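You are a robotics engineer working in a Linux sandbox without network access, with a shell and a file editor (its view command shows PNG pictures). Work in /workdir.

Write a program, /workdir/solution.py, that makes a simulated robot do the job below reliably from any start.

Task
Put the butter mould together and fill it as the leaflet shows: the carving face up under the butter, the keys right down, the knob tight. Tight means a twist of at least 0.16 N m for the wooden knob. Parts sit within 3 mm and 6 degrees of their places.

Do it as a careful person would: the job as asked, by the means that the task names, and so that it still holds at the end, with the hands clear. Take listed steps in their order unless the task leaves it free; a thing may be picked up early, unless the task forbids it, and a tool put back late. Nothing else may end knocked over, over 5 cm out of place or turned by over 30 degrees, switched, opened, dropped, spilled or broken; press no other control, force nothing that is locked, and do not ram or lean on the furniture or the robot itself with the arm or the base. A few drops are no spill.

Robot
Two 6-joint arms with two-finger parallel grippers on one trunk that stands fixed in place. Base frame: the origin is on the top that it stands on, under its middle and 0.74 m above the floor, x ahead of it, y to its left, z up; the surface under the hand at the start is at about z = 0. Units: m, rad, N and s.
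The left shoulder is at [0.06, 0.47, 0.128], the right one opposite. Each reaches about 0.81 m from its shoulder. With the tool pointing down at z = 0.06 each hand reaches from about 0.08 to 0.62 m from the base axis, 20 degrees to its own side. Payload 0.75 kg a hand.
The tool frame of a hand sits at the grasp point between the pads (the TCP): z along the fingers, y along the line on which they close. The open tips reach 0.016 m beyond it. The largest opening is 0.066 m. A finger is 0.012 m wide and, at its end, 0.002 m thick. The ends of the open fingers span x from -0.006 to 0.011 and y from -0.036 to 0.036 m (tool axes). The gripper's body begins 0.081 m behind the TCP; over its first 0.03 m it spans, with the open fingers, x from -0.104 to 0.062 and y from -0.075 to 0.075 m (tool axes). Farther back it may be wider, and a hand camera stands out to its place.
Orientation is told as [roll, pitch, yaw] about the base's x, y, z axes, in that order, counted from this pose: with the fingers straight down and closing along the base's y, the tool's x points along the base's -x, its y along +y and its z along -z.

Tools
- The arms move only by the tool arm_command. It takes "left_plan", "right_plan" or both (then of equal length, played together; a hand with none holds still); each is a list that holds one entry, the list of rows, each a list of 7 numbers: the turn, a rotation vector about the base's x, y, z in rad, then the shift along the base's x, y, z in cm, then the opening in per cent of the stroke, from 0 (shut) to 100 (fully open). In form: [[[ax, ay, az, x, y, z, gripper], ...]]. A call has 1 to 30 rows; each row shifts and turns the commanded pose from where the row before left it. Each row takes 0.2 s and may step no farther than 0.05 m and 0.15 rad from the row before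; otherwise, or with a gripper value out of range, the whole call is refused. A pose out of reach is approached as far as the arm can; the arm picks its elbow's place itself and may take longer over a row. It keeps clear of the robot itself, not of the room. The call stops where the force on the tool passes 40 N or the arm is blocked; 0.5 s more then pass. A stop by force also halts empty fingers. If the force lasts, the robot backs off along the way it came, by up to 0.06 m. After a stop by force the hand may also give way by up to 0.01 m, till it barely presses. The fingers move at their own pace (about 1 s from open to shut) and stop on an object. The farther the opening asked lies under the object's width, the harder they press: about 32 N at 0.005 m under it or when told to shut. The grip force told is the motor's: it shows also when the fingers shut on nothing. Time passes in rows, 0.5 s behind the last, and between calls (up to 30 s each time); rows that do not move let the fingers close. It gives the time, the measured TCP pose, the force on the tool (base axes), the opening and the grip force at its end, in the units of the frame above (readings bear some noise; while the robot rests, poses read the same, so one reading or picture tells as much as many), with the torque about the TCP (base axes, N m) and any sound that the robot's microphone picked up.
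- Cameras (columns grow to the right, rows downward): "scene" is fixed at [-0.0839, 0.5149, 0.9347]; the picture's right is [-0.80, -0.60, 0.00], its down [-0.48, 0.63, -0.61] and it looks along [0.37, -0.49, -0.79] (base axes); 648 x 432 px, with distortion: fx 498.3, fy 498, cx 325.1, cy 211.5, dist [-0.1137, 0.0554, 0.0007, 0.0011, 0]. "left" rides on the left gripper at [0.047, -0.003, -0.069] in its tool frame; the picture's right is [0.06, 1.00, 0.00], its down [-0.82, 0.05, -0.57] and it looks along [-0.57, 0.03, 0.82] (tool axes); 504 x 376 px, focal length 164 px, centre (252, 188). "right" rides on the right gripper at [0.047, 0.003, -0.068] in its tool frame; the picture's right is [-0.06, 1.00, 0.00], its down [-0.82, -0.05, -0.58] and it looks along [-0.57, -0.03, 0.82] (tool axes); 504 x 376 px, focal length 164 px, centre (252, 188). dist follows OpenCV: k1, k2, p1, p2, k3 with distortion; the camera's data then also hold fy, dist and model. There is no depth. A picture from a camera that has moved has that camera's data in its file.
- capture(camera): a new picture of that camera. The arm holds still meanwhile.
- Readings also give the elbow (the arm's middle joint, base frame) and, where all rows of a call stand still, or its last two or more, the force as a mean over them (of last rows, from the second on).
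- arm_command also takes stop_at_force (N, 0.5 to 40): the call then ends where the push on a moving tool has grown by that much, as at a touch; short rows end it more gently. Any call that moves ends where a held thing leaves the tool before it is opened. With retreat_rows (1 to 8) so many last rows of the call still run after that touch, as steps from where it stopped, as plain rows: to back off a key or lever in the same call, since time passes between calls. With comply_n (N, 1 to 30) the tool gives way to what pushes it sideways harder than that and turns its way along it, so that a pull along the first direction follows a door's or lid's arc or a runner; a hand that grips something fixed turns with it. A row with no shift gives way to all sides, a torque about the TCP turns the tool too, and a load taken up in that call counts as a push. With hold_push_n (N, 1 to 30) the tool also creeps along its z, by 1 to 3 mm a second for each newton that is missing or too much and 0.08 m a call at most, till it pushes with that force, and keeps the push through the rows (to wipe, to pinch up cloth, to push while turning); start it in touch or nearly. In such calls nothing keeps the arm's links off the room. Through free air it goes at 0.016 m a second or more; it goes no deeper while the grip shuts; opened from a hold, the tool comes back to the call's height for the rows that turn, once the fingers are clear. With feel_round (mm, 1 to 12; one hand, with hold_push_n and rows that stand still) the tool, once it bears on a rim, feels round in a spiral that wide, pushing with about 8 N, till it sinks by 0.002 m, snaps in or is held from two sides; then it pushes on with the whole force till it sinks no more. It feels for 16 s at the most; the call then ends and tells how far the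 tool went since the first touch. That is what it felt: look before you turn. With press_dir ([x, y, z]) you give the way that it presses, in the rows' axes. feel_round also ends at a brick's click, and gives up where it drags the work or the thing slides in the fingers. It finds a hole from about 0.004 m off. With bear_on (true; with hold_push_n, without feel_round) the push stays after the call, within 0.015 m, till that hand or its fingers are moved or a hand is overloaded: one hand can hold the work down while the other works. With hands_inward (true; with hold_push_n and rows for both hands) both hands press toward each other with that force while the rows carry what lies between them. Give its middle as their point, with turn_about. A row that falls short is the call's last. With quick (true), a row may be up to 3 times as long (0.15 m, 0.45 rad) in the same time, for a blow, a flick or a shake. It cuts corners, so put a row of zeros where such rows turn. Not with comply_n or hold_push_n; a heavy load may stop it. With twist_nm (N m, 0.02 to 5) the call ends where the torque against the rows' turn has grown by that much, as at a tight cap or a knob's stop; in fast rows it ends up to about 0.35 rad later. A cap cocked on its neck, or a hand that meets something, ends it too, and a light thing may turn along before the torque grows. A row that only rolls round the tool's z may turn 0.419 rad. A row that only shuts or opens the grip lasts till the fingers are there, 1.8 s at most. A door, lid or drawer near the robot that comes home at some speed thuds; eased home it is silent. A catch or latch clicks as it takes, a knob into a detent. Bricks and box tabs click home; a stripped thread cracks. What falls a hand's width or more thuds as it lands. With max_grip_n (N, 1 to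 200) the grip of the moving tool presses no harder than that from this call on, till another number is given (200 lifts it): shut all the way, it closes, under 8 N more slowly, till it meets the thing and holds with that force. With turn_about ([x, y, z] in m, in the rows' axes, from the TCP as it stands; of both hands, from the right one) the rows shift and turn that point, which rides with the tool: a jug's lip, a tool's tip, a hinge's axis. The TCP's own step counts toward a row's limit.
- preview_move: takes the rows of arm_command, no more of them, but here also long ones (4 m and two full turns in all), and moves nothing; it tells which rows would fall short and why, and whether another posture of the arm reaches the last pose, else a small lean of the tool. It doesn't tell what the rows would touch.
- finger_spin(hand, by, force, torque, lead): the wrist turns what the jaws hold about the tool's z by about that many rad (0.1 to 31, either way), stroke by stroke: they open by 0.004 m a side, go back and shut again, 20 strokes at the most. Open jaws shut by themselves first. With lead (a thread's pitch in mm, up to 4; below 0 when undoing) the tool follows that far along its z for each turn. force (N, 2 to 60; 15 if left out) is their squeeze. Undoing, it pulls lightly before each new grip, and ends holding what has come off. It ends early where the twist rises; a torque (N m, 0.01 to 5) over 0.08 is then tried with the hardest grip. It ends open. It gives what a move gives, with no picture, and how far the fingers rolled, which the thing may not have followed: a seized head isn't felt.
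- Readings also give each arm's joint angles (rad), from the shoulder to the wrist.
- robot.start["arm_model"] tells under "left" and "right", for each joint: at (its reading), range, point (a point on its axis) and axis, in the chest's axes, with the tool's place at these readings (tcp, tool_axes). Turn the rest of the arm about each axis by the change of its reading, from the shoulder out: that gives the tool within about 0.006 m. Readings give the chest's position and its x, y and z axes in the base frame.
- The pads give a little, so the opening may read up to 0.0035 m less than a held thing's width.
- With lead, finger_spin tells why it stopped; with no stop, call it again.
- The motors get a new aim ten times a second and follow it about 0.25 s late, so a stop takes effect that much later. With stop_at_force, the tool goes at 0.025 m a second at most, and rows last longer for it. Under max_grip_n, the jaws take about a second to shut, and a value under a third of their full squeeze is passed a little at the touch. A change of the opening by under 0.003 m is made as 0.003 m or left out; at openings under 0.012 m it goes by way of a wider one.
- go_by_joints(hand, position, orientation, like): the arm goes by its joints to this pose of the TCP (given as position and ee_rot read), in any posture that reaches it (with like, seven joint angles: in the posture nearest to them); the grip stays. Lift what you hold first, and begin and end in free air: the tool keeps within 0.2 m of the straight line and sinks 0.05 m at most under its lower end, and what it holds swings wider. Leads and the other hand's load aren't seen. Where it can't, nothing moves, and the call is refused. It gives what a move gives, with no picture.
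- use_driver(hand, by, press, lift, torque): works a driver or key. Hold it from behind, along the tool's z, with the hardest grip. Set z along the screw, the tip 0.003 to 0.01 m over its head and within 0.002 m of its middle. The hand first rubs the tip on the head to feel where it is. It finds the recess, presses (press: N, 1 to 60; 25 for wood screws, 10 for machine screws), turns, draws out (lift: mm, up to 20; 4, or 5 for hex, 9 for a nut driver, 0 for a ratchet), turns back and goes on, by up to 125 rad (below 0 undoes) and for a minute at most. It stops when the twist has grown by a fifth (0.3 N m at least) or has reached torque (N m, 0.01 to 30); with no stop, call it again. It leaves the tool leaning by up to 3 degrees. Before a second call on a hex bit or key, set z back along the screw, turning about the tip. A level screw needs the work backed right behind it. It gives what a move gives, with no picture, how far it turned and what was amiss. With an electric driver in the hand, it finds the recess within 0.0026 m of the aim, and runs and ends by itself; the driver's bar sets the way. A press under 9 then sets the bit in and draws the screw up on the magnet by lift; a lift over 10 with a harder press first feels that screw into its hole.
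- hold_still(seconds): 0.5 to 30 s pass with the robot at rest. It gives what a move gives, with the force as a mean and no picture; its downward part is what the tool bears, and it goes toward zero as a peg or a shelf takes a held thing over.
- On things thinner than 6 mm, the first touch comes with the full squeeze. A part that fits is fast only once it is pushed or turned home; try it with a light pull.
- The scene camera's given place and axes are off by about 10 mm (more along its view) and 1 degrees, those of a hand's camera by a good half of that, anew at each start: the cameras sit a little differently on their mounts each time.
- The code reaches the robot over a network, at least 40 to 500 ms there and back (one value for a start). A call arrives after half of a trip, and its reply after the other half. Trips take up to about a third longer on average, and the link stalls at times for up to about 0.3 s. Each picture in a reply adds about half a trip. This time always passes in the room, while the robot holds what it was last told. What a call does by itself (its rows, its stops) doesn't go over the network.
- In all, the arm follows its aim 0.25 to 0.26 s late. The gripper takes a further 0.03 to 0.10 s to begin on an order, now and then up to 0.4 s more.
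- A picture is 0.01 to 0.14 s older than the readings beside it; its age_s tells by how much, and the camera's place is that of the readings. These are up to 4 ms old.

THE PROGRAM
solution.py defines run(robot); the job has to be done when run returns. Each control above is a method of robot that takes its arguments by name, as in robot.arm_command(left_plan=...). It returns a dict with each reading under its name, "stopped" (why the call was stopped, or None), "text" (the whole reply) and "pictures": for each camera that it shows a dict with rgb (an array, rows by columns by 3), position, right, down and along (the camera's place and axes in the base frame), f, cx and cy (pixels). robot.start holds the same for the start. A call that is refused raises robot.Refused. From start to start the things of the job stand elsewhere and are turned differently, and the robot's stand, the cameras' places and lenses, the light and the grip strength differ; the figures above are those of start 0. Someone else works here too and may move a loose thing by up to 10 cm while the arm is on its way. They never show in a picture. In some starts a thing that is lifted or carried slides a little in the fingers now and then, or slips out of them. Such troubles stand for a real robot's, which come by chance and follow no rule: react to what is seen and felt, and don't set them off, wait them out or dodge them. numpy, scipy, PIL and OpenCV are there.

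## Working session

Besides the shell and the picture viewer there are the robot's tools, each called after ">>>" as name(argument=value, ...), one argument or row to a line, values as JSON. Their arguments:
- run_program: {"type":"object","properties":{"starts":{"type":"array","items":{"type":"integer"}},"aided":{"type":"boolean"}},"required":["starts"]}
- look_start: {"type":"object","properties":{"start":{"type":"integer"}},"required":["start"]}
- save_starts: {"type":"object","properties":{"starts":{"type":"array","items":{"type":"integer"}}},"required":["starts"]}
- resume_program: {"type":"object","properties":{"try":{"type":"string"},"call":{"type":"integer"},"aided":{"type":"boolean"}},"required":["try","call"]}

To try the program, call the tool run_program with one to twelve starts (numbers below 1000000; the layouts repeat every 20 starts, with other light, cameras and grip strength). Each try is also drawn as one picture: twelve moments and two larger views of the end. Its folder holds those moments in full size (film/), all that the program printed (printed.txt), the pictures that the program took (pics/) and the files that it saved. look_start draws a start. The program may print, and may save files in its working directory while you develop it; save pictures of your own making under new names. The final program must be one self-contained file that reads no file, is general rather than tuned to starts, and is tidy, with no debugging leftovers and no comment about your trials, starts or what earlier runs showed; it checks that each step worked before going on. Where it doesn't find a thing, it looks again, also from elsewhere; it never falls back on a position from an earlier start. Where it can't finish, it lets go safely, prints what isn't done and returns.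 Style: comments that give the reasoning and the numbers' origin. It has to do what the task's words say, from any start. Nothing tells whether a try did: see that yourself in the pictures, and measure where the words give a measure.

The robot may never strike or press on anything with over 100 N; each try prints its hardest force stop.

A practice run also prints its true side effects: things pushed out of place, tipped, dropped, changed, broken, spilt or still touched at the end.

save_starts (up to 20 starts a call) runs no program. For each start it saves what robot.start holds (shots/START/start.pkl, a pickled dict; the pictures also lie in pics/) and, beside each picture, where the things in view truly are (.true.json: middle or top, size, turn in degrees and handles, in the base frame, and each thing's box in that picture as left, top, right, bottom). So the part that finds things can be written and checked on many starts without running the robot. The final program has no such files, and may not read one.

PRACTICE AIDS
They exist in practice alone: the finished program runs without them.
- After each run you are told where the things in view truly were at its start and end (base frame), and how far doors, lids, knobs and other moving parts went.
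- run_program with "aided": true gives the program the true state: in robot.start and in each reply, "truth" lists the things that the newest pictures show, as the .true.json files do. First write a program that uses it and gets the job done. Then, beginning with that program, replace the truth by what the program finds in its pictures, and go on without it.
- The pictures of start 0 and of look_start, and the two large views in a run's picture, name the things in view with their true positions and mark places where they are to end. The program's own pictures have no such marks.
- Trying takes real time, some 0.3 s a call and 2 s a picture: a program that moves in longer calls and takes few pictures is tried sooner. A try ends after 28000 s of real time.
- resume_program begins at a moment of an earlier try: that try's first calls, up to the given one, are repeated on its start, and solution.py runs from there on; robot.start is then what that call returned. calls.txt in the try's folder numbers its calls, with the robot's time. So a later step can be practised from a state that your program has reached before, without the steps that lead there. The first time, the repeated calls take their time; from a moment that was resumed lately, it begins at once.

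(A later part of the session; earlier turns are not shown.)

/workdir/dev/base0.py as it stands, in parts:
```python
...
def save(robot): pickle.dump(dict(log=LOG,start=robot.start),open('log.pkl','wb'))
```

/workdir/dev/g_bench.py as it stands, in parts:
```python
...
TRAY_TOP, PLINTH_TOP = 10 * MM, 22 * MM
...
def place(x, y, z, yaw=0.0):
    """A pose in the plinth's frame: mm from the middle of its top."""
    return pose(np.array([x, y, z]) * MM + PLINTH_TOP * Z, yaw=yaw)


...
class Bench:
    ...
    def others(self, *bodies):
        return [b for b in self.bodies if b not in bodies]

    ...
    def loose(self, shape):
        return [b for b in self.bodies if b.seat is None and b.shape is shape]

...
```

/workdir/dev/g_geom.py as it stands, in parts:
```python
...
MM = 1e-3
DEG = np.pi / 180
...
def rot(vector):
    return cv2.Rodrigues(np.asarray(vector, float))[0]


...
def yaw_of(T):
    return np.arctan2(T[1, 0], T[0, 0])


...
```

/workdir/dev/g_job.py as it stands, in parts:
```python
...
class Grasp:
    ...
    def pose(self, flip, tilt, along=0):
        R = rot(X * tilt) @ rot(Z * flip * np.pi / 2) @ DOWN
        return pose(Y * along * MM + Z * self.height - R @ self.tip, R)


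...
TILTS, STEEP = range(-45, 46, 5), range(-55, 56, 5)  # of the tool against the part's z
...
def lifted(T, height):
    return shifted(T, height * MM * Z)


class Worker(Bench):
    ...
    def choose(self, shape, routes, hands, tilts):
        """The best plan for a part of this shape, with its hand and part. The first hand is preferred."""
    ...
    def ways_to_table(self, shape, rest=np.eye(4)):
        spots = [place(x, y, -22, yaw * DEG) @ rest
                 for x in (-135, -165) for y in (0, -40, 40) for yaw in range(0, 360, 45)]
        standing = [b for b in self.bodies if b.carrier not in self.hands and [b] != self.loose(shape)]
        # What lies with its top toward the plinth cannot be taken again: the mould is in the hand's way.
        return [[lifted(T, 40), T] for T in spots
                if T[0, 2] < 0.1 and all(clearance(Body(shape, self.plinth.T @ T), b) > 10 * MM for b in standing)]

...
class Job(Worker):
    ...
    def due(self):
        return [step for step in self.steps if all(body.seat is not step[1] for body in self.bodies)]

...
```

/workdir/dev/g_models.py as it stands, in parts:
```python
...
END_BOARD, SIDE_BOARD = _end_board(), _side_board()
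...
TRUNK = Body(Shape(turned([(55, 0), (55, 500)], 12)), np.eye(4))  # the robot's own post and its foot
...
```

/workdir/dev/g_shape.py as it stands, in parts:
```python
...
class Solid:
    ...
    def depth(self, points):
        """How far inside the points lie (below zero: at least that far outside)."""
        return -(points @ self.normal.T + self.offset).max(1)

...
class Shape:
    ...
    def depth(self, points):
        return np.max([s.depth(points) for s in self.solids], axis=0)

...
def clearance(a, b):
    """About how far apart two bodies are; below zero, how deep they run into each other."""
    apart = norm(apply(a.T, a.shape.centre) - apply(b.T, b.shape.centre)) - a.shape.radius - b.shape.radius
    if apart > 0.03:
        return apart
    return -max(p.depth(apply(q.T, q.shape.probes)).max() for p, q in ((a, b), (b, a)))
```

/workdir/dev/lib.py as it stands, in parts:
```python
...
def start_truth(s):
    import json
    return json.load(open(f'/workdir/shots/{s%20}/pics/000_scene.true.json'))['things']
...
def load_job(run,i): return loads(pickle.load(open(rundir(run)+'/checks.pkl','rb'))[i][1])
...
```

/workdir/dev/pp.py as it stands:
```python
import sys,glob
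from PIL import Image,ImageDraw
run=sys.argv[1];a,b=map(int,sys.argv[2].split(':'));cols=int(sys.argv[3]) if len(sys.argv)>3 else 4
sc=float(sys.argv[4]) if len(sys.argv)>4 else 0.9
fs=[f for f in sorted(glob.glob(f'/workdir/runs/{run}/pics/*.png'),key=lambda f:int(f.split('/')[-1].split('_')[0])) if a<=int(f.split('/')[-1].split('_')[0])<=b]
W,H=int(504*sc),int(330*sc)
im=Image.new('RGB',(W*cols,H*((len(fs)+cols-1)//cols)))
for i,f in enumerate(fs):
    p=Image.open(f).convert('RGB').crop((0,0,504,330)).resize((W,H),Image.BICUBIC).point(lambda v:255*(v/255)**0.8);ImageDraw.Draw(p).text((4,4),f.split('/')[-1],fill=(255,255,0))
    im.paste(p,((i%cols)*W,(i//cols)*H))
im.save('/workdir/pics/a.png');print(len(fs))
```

View /workdir/pics/a.png

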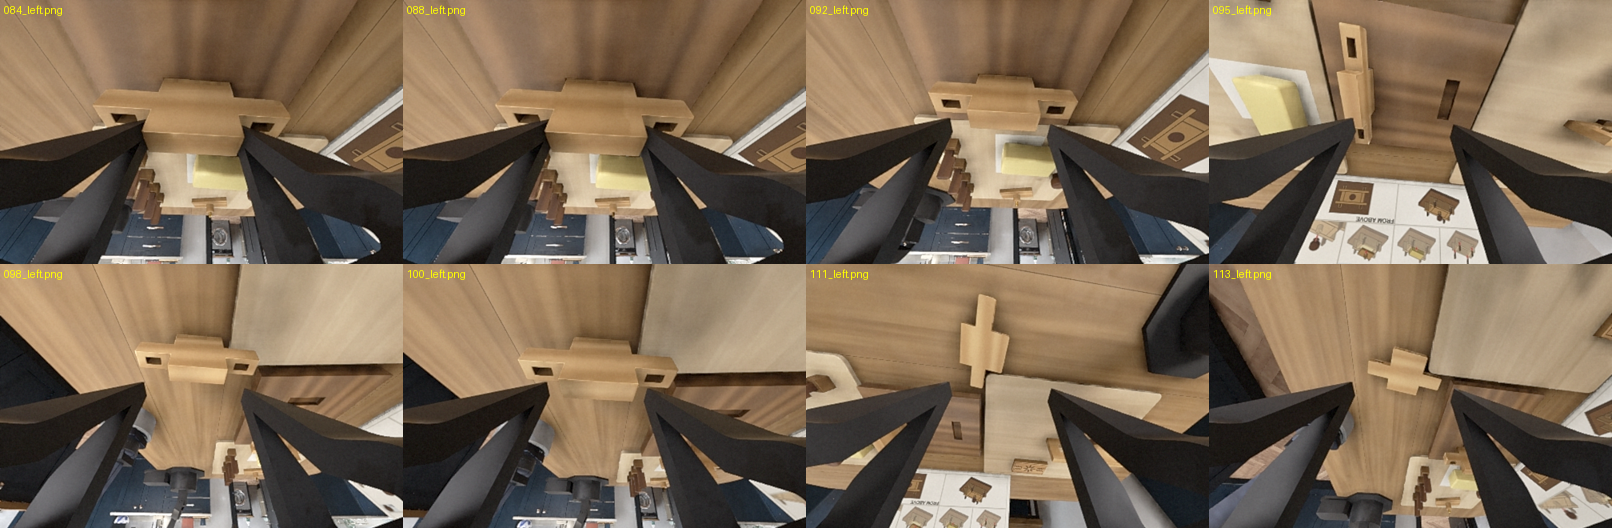

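```bash
cd /workdir; export OMP_NUM_THREADS=1 OPENBLAS_NUM_THREADS=1; python3 - <<'E'
exec(open('/workdir/dev/lib.py').read())
for s in range(20):
    print(s,[ (t['name'].split()[0],t['centre'][:2],t['yaw']) for t in start_truth(s) if t['name'] in('end board','carved block','mould board')])
E
ls runs/054_start130 runs/054_start129; tail -1 runs/054_start130/printed.txt; tail -1 runs/054_start129/printed.txt
```

```text
0 [('end', [0.302, 0.15], -90.0), ('end', [0.157, 0.078], -81.0), ('carved', [0.497, 0.34], -54.0), ('mould', [0.362, 0.21], -90.0)]
1 [('end', [0.302, 0.25], -90.0), ('end', [0.302, 0.18], -90.0), ('carved', [0.453, 0.277], 24.0), ('mould', [0.362, 0.31], -90.0)]
2 [('end', [0.305, 0.32], 179.0), ('end', [0.302, 0.18], -90.0), ('carved', [0.481, 0.382], -49.0), ('mould', [0.362, 0.31], -90.0)]
3 [('end', [0.302, 0.25], -90.0), ('end', [0.218, 0.166], -91.0), ('carved', [0.488, 0.328], 37.0), ('mould', [0.362, 0.31], -90.0)]
4 [('end', [0.302, 0.25], -90.0), ('end', [0.302, 0.345], -3.0), ('carved', [0.479, 0.311], -25.0), ('mould', [0.362, 0.31], -90.0)]
5 [('end', [0.301, 0.412], 2.0), ('end', [0.302, 0.18], -90.0), ('carved', [0.482, 0.341], 61.0), ('mould', [0.362, 0.31], -90.0)]
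6 [('end', [0.302, 0.25], -90.0), ('end', [0.302, 0.18], -90.0), ('carved', [0.506, 0.388], -148.0), ('mould', [0.362, 0.31], -90.0)]
7 [('end', [0.302, 0.15], -90.0), ('end', [0.302, 0.08], -90.0), ('carved', [0.45, 0.304], 81.0), ('mould', [0.362, 0.21], -90.0)]
8 [('end', [0.302, 0.25], -90.0), ('end', [0.293, 0.161], -104.0), ('carved', [0.449, 0.244], -61.0), ('mould', [0.362, 0.31], -90.0)]
9 [('end', [0.302, 0.15], -90.0), ('end', [0.22, 0.358], 173.0), ('carved', [0.455, 0.205], -96.0), ('mould', [0.362, 0.21], -90.0)]
10 [('end', [0.302, 0.25], -90.0), ('end', [0.158, 0.163], -95.0), ('carved', [0.464, 0.271], 88.0), ('mould', [0.362, 0.31], -90.0)]
11 [('end', [0.302, 0.3], -90.0), ('end', [0.283, 0.239], -95.0), ('carved', [0.468, 0.296], 112.0), ('mould', [0.362, 0.36], -90.0)]
12 [('end', [0.302, 0.25], -90.0), ('end', [0.302, 0.18], -90.0), ('carved', [0.468, 0.261], 127.0), ('mould', [0.362, 0.31], -90.0)]
13 [('end', [0.302, 0.25], -90.0), ('end', [0.162, 0.149], -73.0), ('carved', [0.481, 0.289], 110.0), ('mould', [0.362, 0.31], -90.0)]
14 [('end', [0.302, 0.15], -90.0), ('end', [0.213, 0.063], -86.0), ('carved', [0.452, 0.179], -149.0), ('mould', [0.362, 0.21], -90.0)]
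15 [('end', [0.302, 0.3], -90.0), ('end', [0.302, 0.23], -90.0), ('carved', [0.499, 0.428], -57.0), ('mould', [0.362, 0.36], -90.0)]
16 [('end', [0.302, 0.3], -90.0), ('end', [0.302, 0.23], -90.0), ('carved', [0.486, 0.485], -4.0), ('mould', [0.362, 0.36], -90.0)]
17 [('end', [0.305, 0.304], -3.0), ('end', [0.178, 0.141], 161.0), ('carved', [0.419, 0.388], -10.0), ('mould', [0.362, 0.31], -90.0)]
18 [('end', [0.302, 0.25], -90.0), ('end', [0.302, 0.18], -90.0), ('carved', [0.49, 0.342], 102.0), ('mould', [0.362, 0.31], -90.0)]
19 [('end', [0.302, 0.15], -90.0), ('end', [0.297, 0.376], -175.0), ('carved', [0.505, 0.196], 136.0), ('mould', [0.362, 0.21], -90.0)]
runs/054_start129:
calls.txt
checks.pkl
film
film.png
log.txt
pics
printed.txt
solution.py
views.pkl

runs/054_start130:
calls.txt
checks.pkl
film
film.png
log.txt
pics
printed.txt
solution.py
views.pkl
0:survey@0 1:end@43 2:end@76 3:carved@116 ! 4:search@122 5:review@129 6:carved@131 7:side@160 ! 8:review@263 9:side@267 ! 10:review@392 11:side@396 ! 12:review@495 13:side@499 ! 14:review@574 t 902 cpu 89
0:survey@0 1:end@43 2:end@84 3:carved@116 ! 4:review@141 5:carved@144 ! 6:review@199 7:carved@201 ! 8:search@213 9:review@220 10:carved@222 11:side@251 12:side@424 13:key@489 14:key@538 15:key@580 16:key@621 17:butter@663 18:presser@724 19:knob@756 20:end@911 t 1858 cpu 144
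```

```bash
cd /workdir; python3 dev/pp.py 053_start130 111:150 4 0.8; ls runs/053_start130/pics | sed -n 1,200p | grep png | tr '\n' ' ' | cut -c1-1500
```

```text
12
000_left.png 000_right.png 000_scene.png 008_left.png 010_left.png 013_left.png 015_left.png 018_left.png 020_left.png 023_left.png 026_left.png 028_left.png 031_left.png 035_right.png 038_right.png 040_right.png 043_right.png 045_right.png 048_right.png 051_right.png 053_right.png 056_right.png 061_left.png 064_left.png 068_left.png 071_left.png 073_left.png 075_left.png 084_left.png 088_left.png 092_left.png 095_left.png 098_left.png 100_left.png 111_left.png 113_left.png 117_left.png 119_left.png 124_left.png 131_left.png 133_left.png 137_left.png 139_left.png 144_left.png 146_left.png 150_left.png 154_left.png 158_left.png 160_left.png 164_left.png 168_left.png 172_left.png 174_left.png 178_left.png 181_left.png 186_left.png 188_left.png 191_left.png 195_left.png 199_left.png 201_left.png 205_left.png 208_left.png 213_left.png 215_left.png 218_left.png 222_left.png 226_left.png 228_left.png 231_left.png 235_left.png 239_left.png 241_left.png 245_left.png 248_left.png 252_left.png 254_left.png 258_left.png 261_left.png 265_left.png 267_left.png 271_left.png 274_left.png 278_left.png 280_left.png 284_left.png 287_left.png 291_left.png 293_left.png 297_left.png 300_left.png 304_left.png 306_left.png 310_left.png 313_left.png 317_left.png 319_left.png 322_left.png 326_left.png 330_left.png 
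```

View /workdir/pics/a.png

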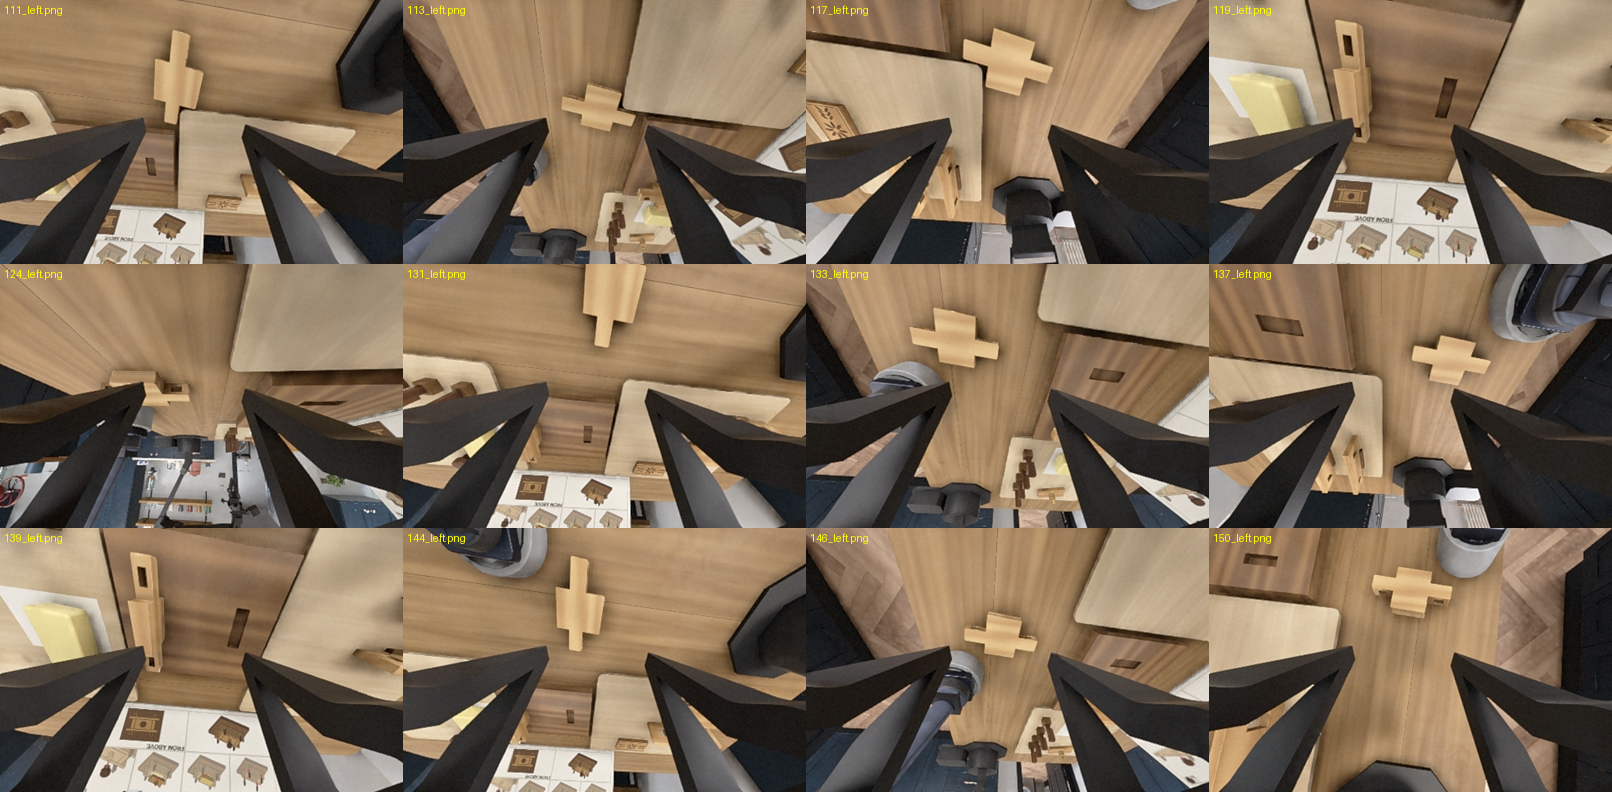

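```bash
cd /workdir; cat > dev/ef.py <<'E'
exec(open('/workdir/dev/lib.py').read())
import time,sys
run=sys.argv[1];j=load_job(run,2);b=j.loose(END_BOARD)[0];rng=np.random.default_rng(int(sys.argv[2]))
seat=j.due()[0][1];routes=[[lifted(seat,25),seat]]
def lie(x,y,yaw):
    for z in (0,TRAY_TOP,PLINTH_TOP):
        b.T=pose([x,y,z+9*MM],yaw=yaw*DEG)@pose(R=rot(X*90*DEG))@pose(-35*MM*Z)
        c=[clearance(b,o) for o in j.others(b)+[j.leaflet,TRUNK]]
        if min(c)>-1*MM and (z==0 or any(o.depth(np.array([[x,y,z-2*MM]]))[0]>0 for o in j.others(b))): return True
    return False
P=[(0.083,0.094,-2),(0.083,0.094,178),(0.308,0.175,-158),(0.308,0.175,22)][:4*(sys.argv[2]=='0')]
while len(P)<20:
    p=(rng.uniform(0.1,0.45),rng.uniform(-0.1,0.42),rng.uniform(-180,180))
    if lie(*p): P.append(p)
for p in P:
    if not lie(*p): print(p,'no place');continue
    t=time.time();o=[]
    o.append(j.choose(END_BOARD,routes,j.hands,TILTS)[0])
    o.append(j.choose(END_BOARD,j.ways_to_table(END_BOARD),j.hands,STEEP)[0])
    rest=pose([0,0,9*MM],rot(X*90*DEG))@pose(-35*MM*Z)
    for tl in ([-75,-60],[-90,-105]):
        o.append(j.choose(END_BOARD,j.ways_to_table(END_BOARD,rest),j.hands,tl)[0] if o[1]==np.inf else -1)
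    print(np.round(p,2),np.round(o,1),f'{time.time()-t:.0f}s',flush=True)
E
export OMP_NUM_THREADS=1 OPENBLAS_NUM_THREADS=1; (timeout 550 python3 dev/ef.py 054_start130 0 > /tmp/a.txt 2>&1 &  timeout 550 python3 dev/ef.py 054_start129 1 > /tmp/b.txt 2>&1; wait); cat /tmp/a.txt /tmp/b.txt
```

```text
[ 0.08  0.09 -2.  ] [inf inf inf inf] 2s
[  0.08   0.09 178.  ] [ inf  inf  9.  11.3] 2s
[   0.31    0.18 -158.  ] [inf inf 6.4 9. ] 4s
[ 0.31  0.18 22.  ] [ inf  8.7 -1.  -1. ] 4s
[   0.32    0.04 -165.25] [ 3.1  3.1 -1.  -1. ] 2s
[  0.11   0.32 148.59] [ 5.8  4.  -1.  -1. ] 2s
[ 0.4  -0.08 82.68] [inf inf inf  9.] 2s
[ 0.14  0.25 52.99] [ 7.5  4.7 -1.  -1. ] 1s
[  0.32   0.1  179.  ] [ 5.8  4.  -1.  -1. ] 2s
[   0.34    0.1  -131.37] [ 3.1  3.1 -1.  -1. ] 2s
[  0.23   0.2  -64.13] [ 6.4  5.3 -1.  -1. ] 2s
[  0.31   0.08 -39.02] [inf inf 6.4 9. ] 5s
[ 0.41  0.02 44.35] [ inf  inf  inf 14.7] 2s
[  0.13   0.33 103.36] [inf inf  6.  9.] 3s
[   0.38    0.02 -161.27] [ 3.1  3.1 -1.  -1. ] 2s
[ 0.3   0.06 61.92] [inf inf inf 9.4] 3s
[  0.17   0.39 -48.56] [ 4.3  3.5 -1.  -1. ] 2s
[  0.14   0.23 153.78] [ inf  5.3 -1.  -1. ] 3s
[  0.25   0.22 178.23] [inf inf 6.9 9. ] 3s
[  0.15   0.41 140.38] [inf inf 6.4 9. ] 3s
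[ 0.39  0.11 17.85] [inf  4. -1. -1.] 4s
[ 0.11  0.29 13.73] [ 7.1  4.  -1.  -1. ] 2s
[  0.26  -0.03 -34.88] [ inf  4.7 -1.  -1. ] 3s
[ 0.28 -0.04 44.46] [inf inf 6.4 9. ] 5s
[  0.11   0.17 -14.64] [inf inf 7.4 9. ] 3s
[  0.12   0.23 126.95] [inf inf 6.4 9. ] 3s
[ 0.15  0.33 65.98] [inf inf 8.9 9. ] 3s
[  0.38  -0.   108.85] [ inf  inf  inf 12.7] 4s
[  0.17  -0.06 127.88] [ inf  4.8 -1.  -1. ] 3s
[ 0.2  -0.1  52.46] [inf inf 9.  9.9] 5s
[ 0.41  0.12 32.22] [inf inf inf  9.] 2s
[  0.11   0.25 150.87] [ 6.2  5.1 -1.  -1. ] 2s
[  0.39  -0.07 117.18] [inf inf inf  9.] 2s
[  0.16   0.1  -65.97] [inf inf inf  9.] 4s
[  0.34  -0.01 -37.35] [inf inf 6.4 9. ] 4s
[  0.1    0.04 -28.37] [inf inf inf inf] 2s
[  0.14   0.23 -43.05] [ inf  6.2 -1.  -1. ] 2s
[   0.22    0.18 -109.33] [ 3.1  3.1 -1.  -1. ] 2s
[ 0.13  0.03 94.73] [ inf  4.5 -1.  -1. ] 2s
[  0.34  -0.03 -44.55] [inf inf 8.8 9. ] 4s
```

```bash
cd /workdir; cat > dev/ef2.py <<'E'
exec(open('/workdir/dev/lib.py').read())
import time,sys
for run in sys.argv[1:]:
  j=load_job(run,2);b=j.loose(END_BOARD)[0];print(run,j.plinth.T[:3,3],yaw_of(j.plinth.T)/DEG)
  seat=j.due()[0][1];routes=[[lifted(seat,25),seat]]
  rest=pose([0,0,9*MM],rot(X*90*DEG))@pose(-35*MM*Z)
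  for x in (-135,-165):
   for y in (0,-40,40):
    o=[]
    for yaw in range(0,360,45):
        T=place(x,y,-22,yaw*DEG)@rest;b.T=j.plinth.T@T
        if min(clearance(b,c) for c in j.others(b))<10*MM: o.append('    -    ');continue
        o.append(f"{j.choose(END_BOARD,routes,j.hands,TILTS)[0]:4.1f}/{j.choose(END_BOARD,j.ways_to_table(END_BOARD),j.hands,STEEP)[0]:4.1f}")
    print(x,y,o,flush=True)
  print([np.round((place(x,y,-22,yaw*DEG)@rest)[:2,2],1).tolist() for yaw in range(0,360,45)])
E
export OMP_NUM_THREADS=1 OPENBLAS_NUM_THREADS=1; (timeout 550 python3 dev/ef2.py 054_start130 054_start135 > /tmp/a.txt 2>&1 &  timeout 550 python3 dev/ef2.py 054_start129 > /tmp/b.txt 2>&1; wait); cat /tmp/a.txt /tmp/b.txt
```

```text
054_start130 [ 0.34  0.02 -0.  ] -3.2849411421802053
-135 0 ['    -    ', '    -    ', ' inf/ inf', '    -    ', '    -    ', '    -    ', '    -    ', '    -    ']
-135 -40 ['    -    ', '    -    ', ' inf/ inf', '    -    ', '    -    ', '    -    ', '    -    ', '    -    ']
-135 40 ['    -    ', '    -    ', ' inf/ 6.6', '    -    ', '    -    ', '    -    ', '    -    ', '    -    ']
-165 0 [' inf/ 6.0', ' inf/ inf', ' inf/ inf', ' inf/ 4.7', ' 5.8/ 4.0', ' 4.3/ 3.5', ' inf/ inf', ' inf/ inf']
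-165 -40 [' inf/ inf', ' inf/ inf', ' inf/ inf', ' inf/ 5.8', ' 5.8/ 4.0', ' inf/ inf', ' inf/ inf', ' inf/ inf']
-165 40 [' 7.2/ 5.1', ' inf/ inf', ' inf/ 4.8', ' inf/ 4.6', ' 5.8/ 4.0', ' 4.2/ 3.5', ' inf/ inf', ' inf/ inf']
[[0.0, -1.0], [0.7, -0.7], [1.0, -0.0], [0.7, 0.7], [0.0, 1.0], [-0.7, 0.7], [-1.0, 0.0], [-0.7, -0.7]]
054_start135 [ 0.33  0.07 -0.  ] 1.9056920325331703
-135 0 ['    -    ', '    -    ', '    -    ', '    -    ', '    -    ', '    -    ', '    -    ', '    -    ']
-135 -40 ['    -    ', '    -    ', '    -    ', '    -    ', '    -    ', '    -    ', '    -    ', '    -    ']
-135 40 ['    -    ', '    -    ', '    -    ', '    -    ', '    -    ', '    -    ', '    -    ', '    -    ']
-165 0 [' inf/ inf', ' inf/ inf', ' inf/ inf', ' inf/ 4.7', ' 5.9/ 4.0', ' 4.3/ 3.5', ' inf/ inf', ' inf/ inf']
-165 -40 [' inf/ inf', ' inf/ inf', ' inf/ inf', ' inf/ 5.9', ' 5.9/ 4.0', ' 4.9/ 4.9', ' inf/ inf', ' inf/ inf']
-165 40 [' inf/ 5.2', ' inf/ 7.9', ' inf/ 4.8', ' inf/ 4.6', ' 5.9/ 4.0', ' 4.3/ 3.5', ' inf/ inf', ' inf/ inf']
[[0.0, -1.0], [0.7, -0.7], [1.0, -0.0], [0.7, 0.7], [0.0, 1.0], [-0.7, 0.7], [-1.0, 0.0], [-0.7, -0.7]]
054_start129 [ 0.34 -0.08  0.  ] 0.013616767735082183
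-135 0 ['    -    ', '    -    ', '    -    ', '    -    ', '    -    ', '    -    ', '    -    ', '    -    ']
-135 -40 ['    -    ', '    -    ', '    -    ', '    -    ', '    -    ', '    -    ', '    -    ', '    -    ']
-135 40 ['    -    ', '    -    ', '    -    ', '    -    ', '    -    ', '    -    ', '    -    ', '    -    ']
-165 0 [' inf/ 4.4', ' inf/ inf', ' inf/ inf', ' inf/ 4.7', ' 7.8/ 4.0', ' inf/ inf', ' inf/ inf', ' 6.5/ 3.5']
-165 -40 [' inf/ inf', ' inf/ inf', ' inf/ inf', ' inf/ 5.7', ' inf/ 4.0', ' inf/ inf', ' inf/ inf', ' 6.5/ 3.5']
-165 40 [' 7.1/ 4.9', ' inf/ 5.7', ' inf/ 4.0', ' inf/ 4.6', ' 7.8/ 4.0', ' inf/ inf', ' inf/ inf', ' 6.5/ 3.5']
[[0.0, -1.0], [0.7, -0.7], [1.0, -0.0], [0.7, 0.7], [0.0, 1.0], [-0.7, 0.7], [-1.0, 0.0], [-0.7, -0.7]]
```

```bash
cd /workdir; ls runs/053_start124/pics | grep png | awk -F_ '$1>600 && $1<1000' | tr '\n' ' ' | cut -c1-1800; echo; awk 'NR>=500 && NR<=640 {printf "%s:%s:%s ", $1,$2,substr($4,1,3)}' runs/053_start124/calls.txt | cut -c1-2500
```

```text
604_right.png 606_right.png 610_right.png 612_right.png 614_right.png 616_right.png 620_right.png 625_right.png 630_left.png 632_left.png 636_left.png 640_left.png 642_left.png 645_left.png 652_left.png 661_left.png 670_left.png 677_left.png 683_left.png 690_left.png 696_left.png 703_left.png 710_left.png 716_left.png 722_left.png 729_left.png 736_left.png 742_left.png 749_right.png 752_left.png 754_left.png 756_left.png 762_left.png 768_left.png 776_left.png 783_left.png 790_left.png 797_left.png 804_left.png 811_left.png 818_left.png 826_left.png 832_left.png 839_left.png 846_left.png 853_left.png 860_left.png 862_left.png 865_left.png 873_left.png 875_left.png 878_left.png 880_left.png 882_left.png 884_left.png 887_left.png 893_left.png 895_left.png 899_left.png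 903_left.png 905_left.png 907_left.png 912_left.png 918_left.png 924_left.png 930_left.png 937_left.png 943_left.png 949_left.png 955_left.png 961_left.png 967_left.png 975_left.png 982_left.png 988_left.png 995_left.png 

500:933.3:arm 501:934.5:arm 502:936.6:arm 503:936.8:cap 504:943.0:arm 505:943.2:cap 506:945.5:arm 507:945.7:cap 508:947.3:go_ 509:952.5:arm 510:952.7:cap 511:955.0:arm 512:955.2:cap 513:957.8:arm 514:959.3:arm 515:961.6:arm 516:961.8:cap 517:968.4:arm 518:968.6:cap 519:971.7:arm 520:971.9:cap 521:974.0:arm 522:975.3:arm 523:976.8:arm 524:978.7:arm 525:980.0:arm 526:981.3:arm 527:982.6:arm 528:982.9:cap 529:987.0:arm 530:987.2:cap 531:989.4:arm 532:990.9:arm 533:991.1:cap 534:993.6:arm 535:995.0:arm 536:997.1:arm 537:997.3:cap 538:1003.9:arm 539:1004.1:cap 540:1009.6:arm 541:1009.9:cap 542:1016.8:arm 543:1017.8:arm 544:1018.0:cap 545:1025.1:arm 546:1030.0:arm 547:1030.2:cap 548:1036.1:go_ 549:1043.0:arm 550:1047.3:arm 551:1047.5:cap 552:1049.8:arm 553:1050.1:cap 554:1052.8:arm 555:1054.1:arm 556:1056.4:arm 557:1056.6:cap 558:1064.0:arm 559:1064.2:cap 560:1069.7:arm 561:1069.9:cap 562:1072.4:arm 563:1072.6:cap 564:1074.6:arm 565:1076.1:arm 566:1077.7:arm 567:1077.9:cap 568:1080.0:arm 569:1081.5:arm 570:1083.9:arm 571:1084.1:cap 572:1092.0:arm 573:1092.9:go_ 574:1099.8:arm 575:1103.9:arm 576:1104.1:cap 577:1106.6:arm 578:1106.8:cap 579:1109.2:arm 580:1110.7:arm 581:1113.1:arm 582:1113.3:cap 583:1120.8:arm 584:1127.5:arm 585:1131.6:arm 586:1131.8:cap 587:1134.6:arm 588:1134.9:cap 589:1137.4:arm 590:1137.7:cap 591:1139.7:arm 592:1141.2:arm 593:1142.7:arm 594:1144.3:arm 595:1145.8:arm 596:1147.5:arm 597:1147.7:cap 598:1149.8:arm 599:1151.4:arm 600:1152.9:arm 601:1154.4:arm 602:1156.2:arm 603:1157.7:arm 604:1159.2:arm 605:1160.8:arm 606:1161.0:cap 607:1163.1:arm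 608:1164.4:arm 609:1166.1:arm 610:1167.8:arm 611:1169.4:arm 612:1170.7:arm 613:1172.2:arm 614:1173.8:arm 615:1174.0:cap 616:1176.1:arm 617:1177.7:arm 618:1179.2:arm 619:1180.7:arm 620:1182.2:arm 621:1183.6:arm 622:1183.8:cap 623:1185.9:arm 624:1187.6:arm 625:1189.4:arm 626:1191.3:arm 627:1193.3:arm 628:1193.5:cap 629:1195.6:arm 630:1197.2:arm 631:1198.7:arm 632:1200.4:arm 633:1202.4:arm 634:1202.6:cap 635:1204.7:arm 636:1206.0:arm 637:1207.3:arm 638:1208.9:arm 639:1210.4:arm 640:1210.6:cap 
```

```bash
cd /workdir; python3 - <<'E'
from PIL import Image,ImageDraw
fs='636 640 642 645 652 661 670 677 683 696 722 736'.split()
W,H=400,330;im=Image.new('RGB',(W*4,H*3))
for i,f in enumerate(fs):
    p=Image.open(f'runs/053_start124/pics/{f}_left.png').convert('RGB').crop((152,30,352,195)).resize((W,H),Image.BICUBIC).point(lambda v:255*(v/255)**0.8);ImageDraw.Draw(p).text((4,4),f,fill=(255,255,0))
    im.paste(p,((i%4)*W,(i//4)*H))
im.save('pics/a.png')
E
```

```text
(no output)
```

View /workdir/pics/a.png

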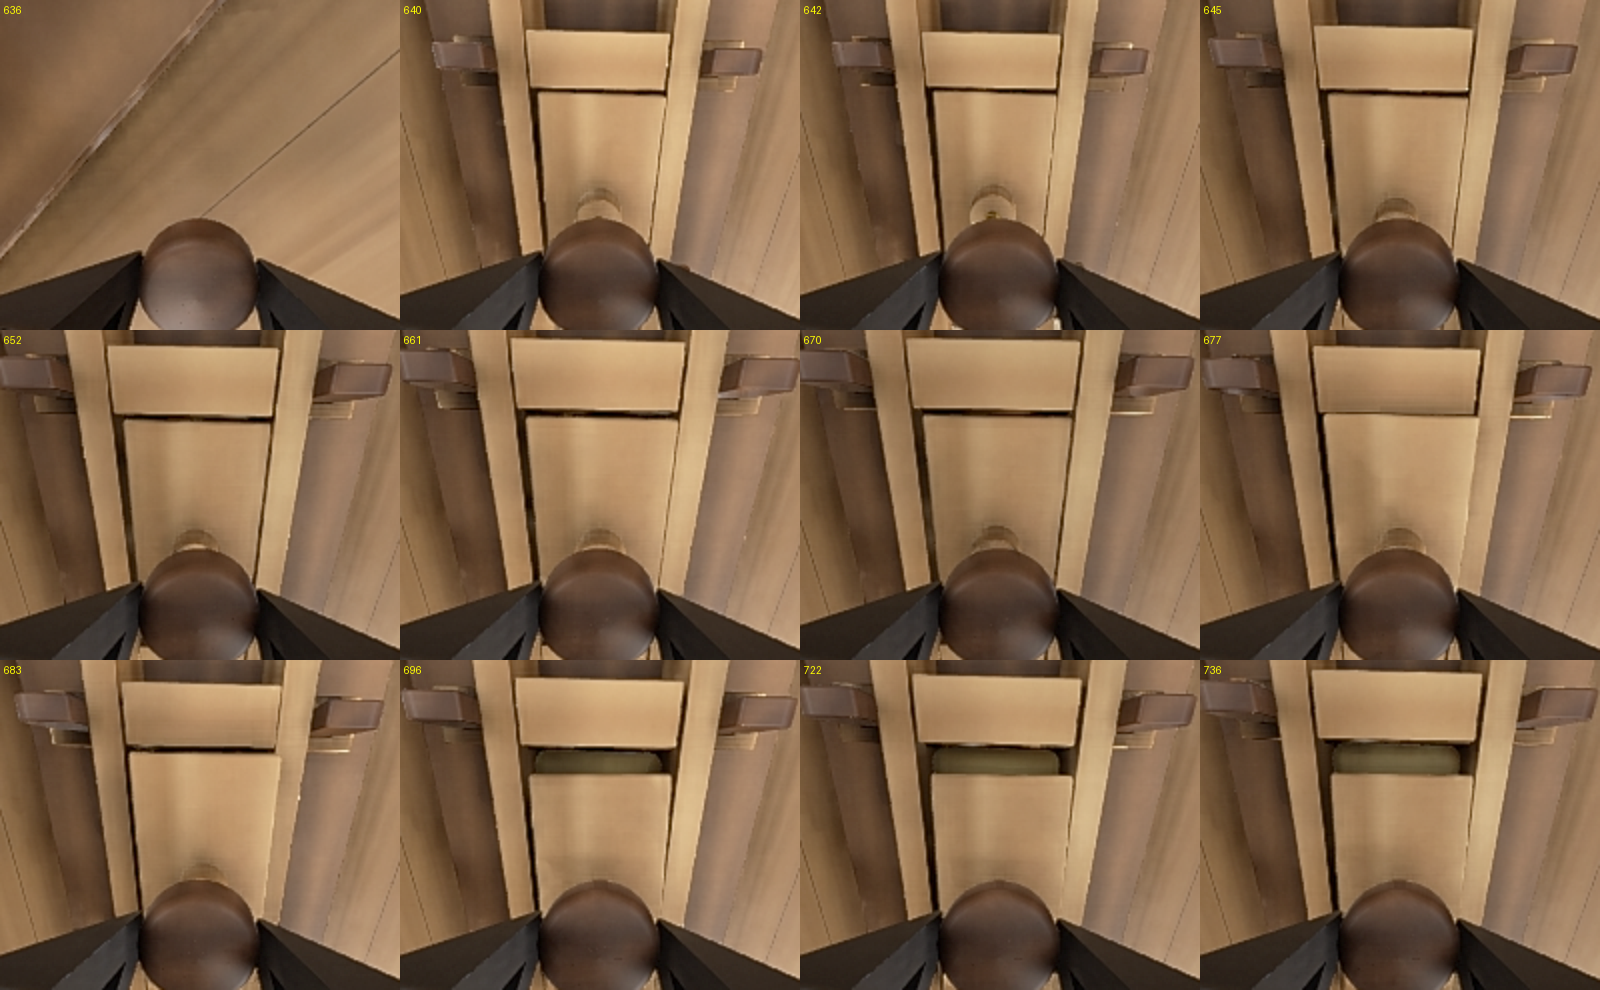

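```bash
cd /workdir; tail -1 runs/054_start124/printed.txt; cat runs/053_start124/pics/652_left.json | head -c 600; echo; grep -n "class View" -A32 dev/g_vision.py; python3 dev/lk.py 054_start124 $(grep -o '[0-9]*:knob' runs/054_start124/printed.txt | head -1 | cut -d: -f1) 0:45 looks now load pr | cut -c1-170
```

```text
0:survey@0 1:end@43 2:end@76 3:carved@109 4:side@138 5:side@196 6:key@254 7:key@295 8:key@336 9:key@377 10:butter@419 11:presser@478 12:knob@512 13:end@714 t 1410 cpu 120
{"position": [0.3354, -0.0312, 0.2174], "right": [-0.9977, -0.0658, 0.0156], "down": [-0.0457, 0.826, 0.5617], "along": [-0.0499, 0.5597, -0.8271], "f": 163.5, "cx": 252.0, "cy": 188.0, "age_s": 0.089}
5:class View(Placed):
6-    """A hand camera's picture; T is the camera's pose (right, down, along), which fits refine."""
7-
8-    def __init__(self, picture):
9-        self.f, self.centre = picture["f"], np.array([picture["cx"], picture["cy"]]) - 0.5
10-        axes = np.array([picture["right"], picture["down"], picture["along"]]).T
11-        self.T = self.told = pose(picture["position"], Rotation.from_matrix(axes).as_matrix())
12-        self.load(np.asarray(picture["rgb"]))
13-
14-    def load(self, rgb):
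15-        self.rgb, self.size = rgb, np.array(rgb.shape[1::-1])
16-        self.blind = np.zeros(rgb.shape[:2], bool)  # where the fingers are
17-        # Wood on wood differs more in hue than in brightness, so the hue counts extra.
18-        mix = np.array([[1 / 3, 1 / 3, 1 / 3], [0.9, -0.9, 0], [0.45, 0.45, -0.9]], np.float32)
19-        colour = cv2.GaussianBlur(rgb.astype(np.float32) @ mix.T, (0, 0), 0.7)
20-        self.gx = cv2.Scharr(colour, cv2.CV_32F, 1, 0) / 32
21-        self.gy = cv2.Scharr(colour, cv2.CV_32F, 0, 1) / 32
22-
23-    def project(self, points):
24-        local = (points - self.T[:3, 3]) @ self.T[:3, :3]
25-        depth = np.maximum(local[..., 2:], 1e-4)
26-        return self.f * local[..., :2] / depth + self.centre, local[..., 2]
27-
28-    def rays(self, uv):
29-        return np.c_[(uv - self.centre) / self.f, np.ones(len(uv))] @ self.T[:3, :3].T
30-
31-    def shows(self, uv, depth):
32-        inside = (uv > 3) & (uv < self.size - 4)
33-        inside = inside[..., 0] & inside[..., 1] & (depth > 0.015)
34-        pixel = np.where(inside[..., None], uv + 0.5, 0).astype(int)
35-        return inside & ~self.blind[pixel[..., 1], pixel[..., 0]]
36-
37-    def covered(self, bodies):
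512 ===== 12 knob
514 look#146 0.77
517 look#147 0.78
520 look#148 0.70
520 locate knob True 0.86 at [137 -274.4 -11.7] [0.4 -0.5 2.9] 3
520 plan left knob inf None None
520 plan left knob inf None None
520 plan right knob 0 0 z [0 0 -1] x [0 1 0]
524 look#149 0.76 | knob 0.77 at [137.2 -274.7 -12.6] [0.4 -0.5 3]
526 look#150 0.86 | knob 0.80 at [136.9 -270.9 -13.1] [0.2 -0.5 2.9]
528 grip 0 -> 34.7 22
530 true wooden [471 -260 60] -90 0;
530 look#151 0.83 | load 0.79 at [136.3 -270.3 20.1] [0.1 -0.1 3.1] tips [-0.2 4.7 21.7] [0.1 -0.2 -0.2]
532 true wooden [201 17 162] -48 12;
532 look#152 0.74 | load 0.67 at [-132.8 6.5 122.5] [10.4 -8.3 44.8] tips [-0.2 4.8 21.6] [0.1 -0.2 -0.2] | mould 0.70 at [1 0.1 -0.1] | now [-132.4 6.1 122.4] [10.4 -8.3
533 bring miss [0.8 1 -0.3] now [-135.8 -1 6.3] [-0.2 0 44.9] trim [0 0 0]
534 true wooden [199 14 46] -48 1;
534 look#153 0.68 | load 0.68 at [-136.1 -0.5 6.1] [-0.1 0.3 44.8] tips [-0.2 4.8 21.6] [0.1 -0.2 -0.2] | mould 0.70 at [1.1 -0.6 -0.1] | now [-135.8 -0.1 6.4] [0 0.6 44.
535 bring miss [-0.6 -1 -0.7] now [-134.4 1 -13.3] [0.1 -0.2 44.9] trim [0 0 0]
536 true wooden [199 15 26] -48 1;
536 look#154 0.63 | load 0.62 at [-135.6 0.8 -13.5] [0 -0.2 44.9] tips [-0.2 4.8 21.6] [0.1 -0.2 -0.2] | mould 0.67 at [1.5 -0.8 -0.1] | now [-135.8 1.1 -13.2] [0.1 0.1 4
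537 bring miss [0.4 -0.3 -0.7] now [-135.4 0.3 -17.3] [0.1 -0.1 44.8] trim [0 0 0]
538 bring miss [0.8 -0.7 -1.5] now [-135.8 0.7 -20.5] [0.4 -0.3 44.8] trim [0 0 0]
539 bring miss [0.7 0 -2.5] now [-135.7 0 -22.5] [0.1 -0.1 44.8] trim [0 0 0]
540 true wooden [198 14 17] -48 1;
540 look#155 0.63 | load 0.51 at [-136.4 -0.1 -22.8] [0.2 -0.2 44.9] tips [-0.2 4.8 21.6] [0.1 -0.2 -0.2]
541 relax r [0.2 -0.2 -0.2]
542 grip 52 -> 51.7 0
544 look#156 0.70 | knob 0.62 at [-136.8 -0.2 -22.7] [0 -0.1 44.9]
544 plan left knob 2 0 z [0 0 -1] x [0 -1 0]
549 look#157 0.68 | knob 0.69 at [-136.8 0.7 -22.4] [-0.1 -0.1 44.7]
551 look#158 0.72 | knob 0.70 at [-137.4 -0.1 -22.1] [-0.1 -0.1 44.7]
553 grip 0 -> 34.6 21.6
555 true wooden [198 14 50] -48 0;
555 look#159 0.71 | load 0.73 at [-138 -0.3 11.2] [0.1 0 44.7] tips [0 -3.8 22.2] [-0.2 -0.1 -0.1]
559 true wooden [334 13 156] -96 1;
559 look#160 0.76 | load 0.66 at [-1.6 0.1 115.2] [0.8 0.2 -2.4] tips [0 -3.8 22.2] [-0.2 -0.1 0] | mould 0.84 at [1.7 -0.9 0] | now [-1.9 -0.1 116.8] [0.7 0.2 -2.4] | pr
561 true wooden [334 13 162] -96 0;
561 look#161 0.79 | load 0.64 at [-2.1 -0.6 123.4] [0 0.1 -2.8] tips [0 -3.8 22.2] [-0.2 -0.1 0] | mould 0.82 at [1.7 -1.1 -0.1] | now [-2.1 -0.4 123.7] [-0.1 0.1 -2.6] |
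562 bring miss [1.4 0.4 0.9] now [-0.6 0.8 102] [-0.1 0.1 -2.8] trim [0 0 0]
563 true wooden [334 13 141] -96 0;
563 look#162 0.80 | load 0.61 at [-2.1 -0.2 102.3] [0 0.1 -2.8] tips [0 -3.8 22.2] [-0.2 -0.1 0] | mould 0.82 at [1.6 -1 0] | now [-2 -0.3 102.3] [0 0.1 -2.9] | pr [0.6 -
564 bring miss [1.1 0.9 1.1] now [-0.3 0.3 99.2] [-0.1 0 -2.8] trim [0 0 0]
565 bring miss [1.4 0.7 3.2] now [-0.5 0.5 94.6] [0.1 0.1 -2.9] trim [0 0 0]
566 bring miss [1 0.7 1.7] now [-0.1 0.6 93.6] [0 0 -2.8] trim [0.8 0.4 0]
```

```bash
cd /workdir; python3 dev/lk.py 054_start124 12 45:110 looks now load pr | cut -c1-250 | sed 's/\[-*0\.[0-9] -*0\.*[0-9]* -*[0-9.]*\] trim/trim/'
```

```text
567 bring miss [0.8 0.8 0.3] now [0 0.5 92.5] trim [1.4 0.8 0]
568 bring miss [0.7 0.7 -1.6] now [0.1 0.6 92.7] trim [1.4 0.8 0]
569 bring miss [0.3 1.2 -2.2] now [0.6 0 91.5] trim [1.4 0.8 0]
570 bring miss [0 1.8 -3.4] now [0.8 -0.5 91] trim [1.4 0.8 0]
571 true wooden [335 13 129] -96 0;
571 look#163 0.80 | load 0.63 at [-0.9 -1.2 90.2] [-0.4 -0.2 -2.9] tips [0 -3.8 22.2] [-0.2 -0.1 0] | mould 0.83 at [1.7 -1.1 0] | now [-1 -1.1 90.6] [-0.5 -0.3 -2.8] | pr [1.8 -0.7 0.7 -0.1 0.1 0.6]
571 thread False [-1.9 -2.4 8.6] [('presser', [0.3, 0, 0.1]), ('wooden', [0.3, 0, 0.1])]
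573 bring miss [0.5 0.3 0.3] now [0.4 0.9 100] [0 -0.1 -2.7] trim [1.4 0.8 0]
574 bring miss [0.1 -0.2 4.6] now [0.8 1.5 93.2] trim [1.4 0.8 0]
575 bring miss [0 0 -1.5] now [0.9 1.2 96.8] trim [1.5 0.7 0]
576 bring miss [-0.6 0.8 0.2] now [1.5 0.5 92.6] trim [1.5 0.7 0]
577 bring miss [-0.2 -0.1 -0.2] now [1.1 1.4 91.2] trim [1.5 0.7 0]
578 bring miss [-0.5 0.2 -1.6] now [1.4 1.1 90.9] trim [1.5 0.7 0]
579 bring miss [-0.8 0.5 -1.5] now [1.7 0.8 89] trim [1.5 0.7 0]
580 look#164 0.81 | load 0.67 at [0.8 0.7 89] [-0.4 -0.1 -2.9] tips [-0.1 -3.8 22.4] [-0.2 -0.1 0] | mould 0.82 at [1.7 -0.4 0] | now [0.8 -0.3 89.2] [-0.3 -0.1 -3] | pr [0.9 -0.3 -0.2 0.3 0.1 0.1]
583 true presser [335 15 94] -93 0; wooden [335 15 127] -34 0;
583 look#165 0.79 | load 0.63 at [-0.4 -0.3 87.7] [0.4 0.6 59.3] tips [-0.1 -3.8 22.4] [-0.2 -0.1 0] | mould 0.83 at [1.7 -0.4 -0.1] | now [0 0 87.5] [0.4 0.8 59.2] | pr [1.4 -0.2 -0.5 -0.4 0.8 0.3]
583 thread True [-0.8 -1.3 5.5] [('presser', [0.3, 0, 0.1]), ('wooden', [0.3, 0, 0.1])]
583 entered [1.5 0.7 0]
584 relax l [0 1 1.6]
585 grip 52 -> 51.6 0
587 roll -5.2 shifted [-0.2 -1.6 8.4] tw 0 w 51.6
588 look#166 0.80 | mould 0.83 at [1.7 -0.4 0] | pr [0.1 0.5 0.2 0 -0.1 -0.8]
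591 relax l [0.2 -0.2 0.4]
593 relax l [0.4 -0.7 -0.5]
593 poised [-0.3 -1.1 0.8]
594 grip 0 -> 34.7 10.4
596 roll 5.2 shifted [-0.2 0.8 2.8] tw 0.1 w 34.7
597 grip 52 -> 51.7 0
599 roll -5.2 shifted [-0.3 0 -0.5] tw 0 w 51.7
600 true wooden [336 14 126] 30 0;
600 look#167 0.82 | mould 0.84 at [1.8 -0.6 0] | pr [-0.6 -0.2 0.6 0 0.1 0.7]
603 relax l [0.7 -1.2 -0.7]
605 relax l [0 -0.1 -0.5]
607 relax l [-0.4 0.5 -1.5]
609 relax l [-0.2 0 -1]
611 relax l [0.4 -0.6 -0.2]
611 poised [-0.1 -0.2 1.1]
612 grip 0 -> 34.7 10.4
614 roll 5.2 shifted [-0.1 0.4 2.5] tw 0.1 w 34.7
615 grip 52 -> 51.7 0.2
617 roll -5.2 shifted [-0.1 -0.4 1] tw -0.1 w 51.7
618 true wooden [335 15 125] 94 0;
618 look#168 0.82 | mould 0.83 at [1.9 -0.5 -0.1] | pr [0 -0.9 0.2 -0.1 0.1 -1]
621 relax l [-0.1 0 0]
623 relax l [0.2 -0.5 0.2]
623 poised [-0.4 -1 1.6]
624 grip 0 -> 34.8 11.2
626 roll 5.2 shifted [0.6 0.7 2.4] tw 0 w 34.8
627 grip 52 -> 51.8 0.1
629 roll -5.2 shifted [-0.8 -1.1 -0.2] tw 0 w 51.8
630 true wooden [336 14 124] 159 0;
630 look#169 0.83 | mould 0.85 at [1.9 -0.5 0] | pr [0.3 -0.8 0.6 -0.3 0.1 -0.4]
633 relax l [0 0 0.1]
635 relax l [0.2 -0.2 0.2]
635 poised [-0.2 -0.5 0.2]
636 grip 0 -> 34.9 10.2
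638 roll 5.2 shifted [0.1 0.3 0.6] tw 0.1 w 34.9
639 grip 52 -> 51.8 0
641 roll -5.2 shifted [-0.2 -0.4 -0.2] tw 0 w 51.8
642 true wooden [335 14 123] -138 0;
642 look#170 0.82 | mould 0.83 at [2 -0.4 -0.1] | pr [0 -0.9 0.4 0 0 -1.2]
645 relax l [-0.6 0.3 -4.5]
647 relax l [0.3 -0.5 0.7]
649 relax l [0.1 -0.3 0.8]
```

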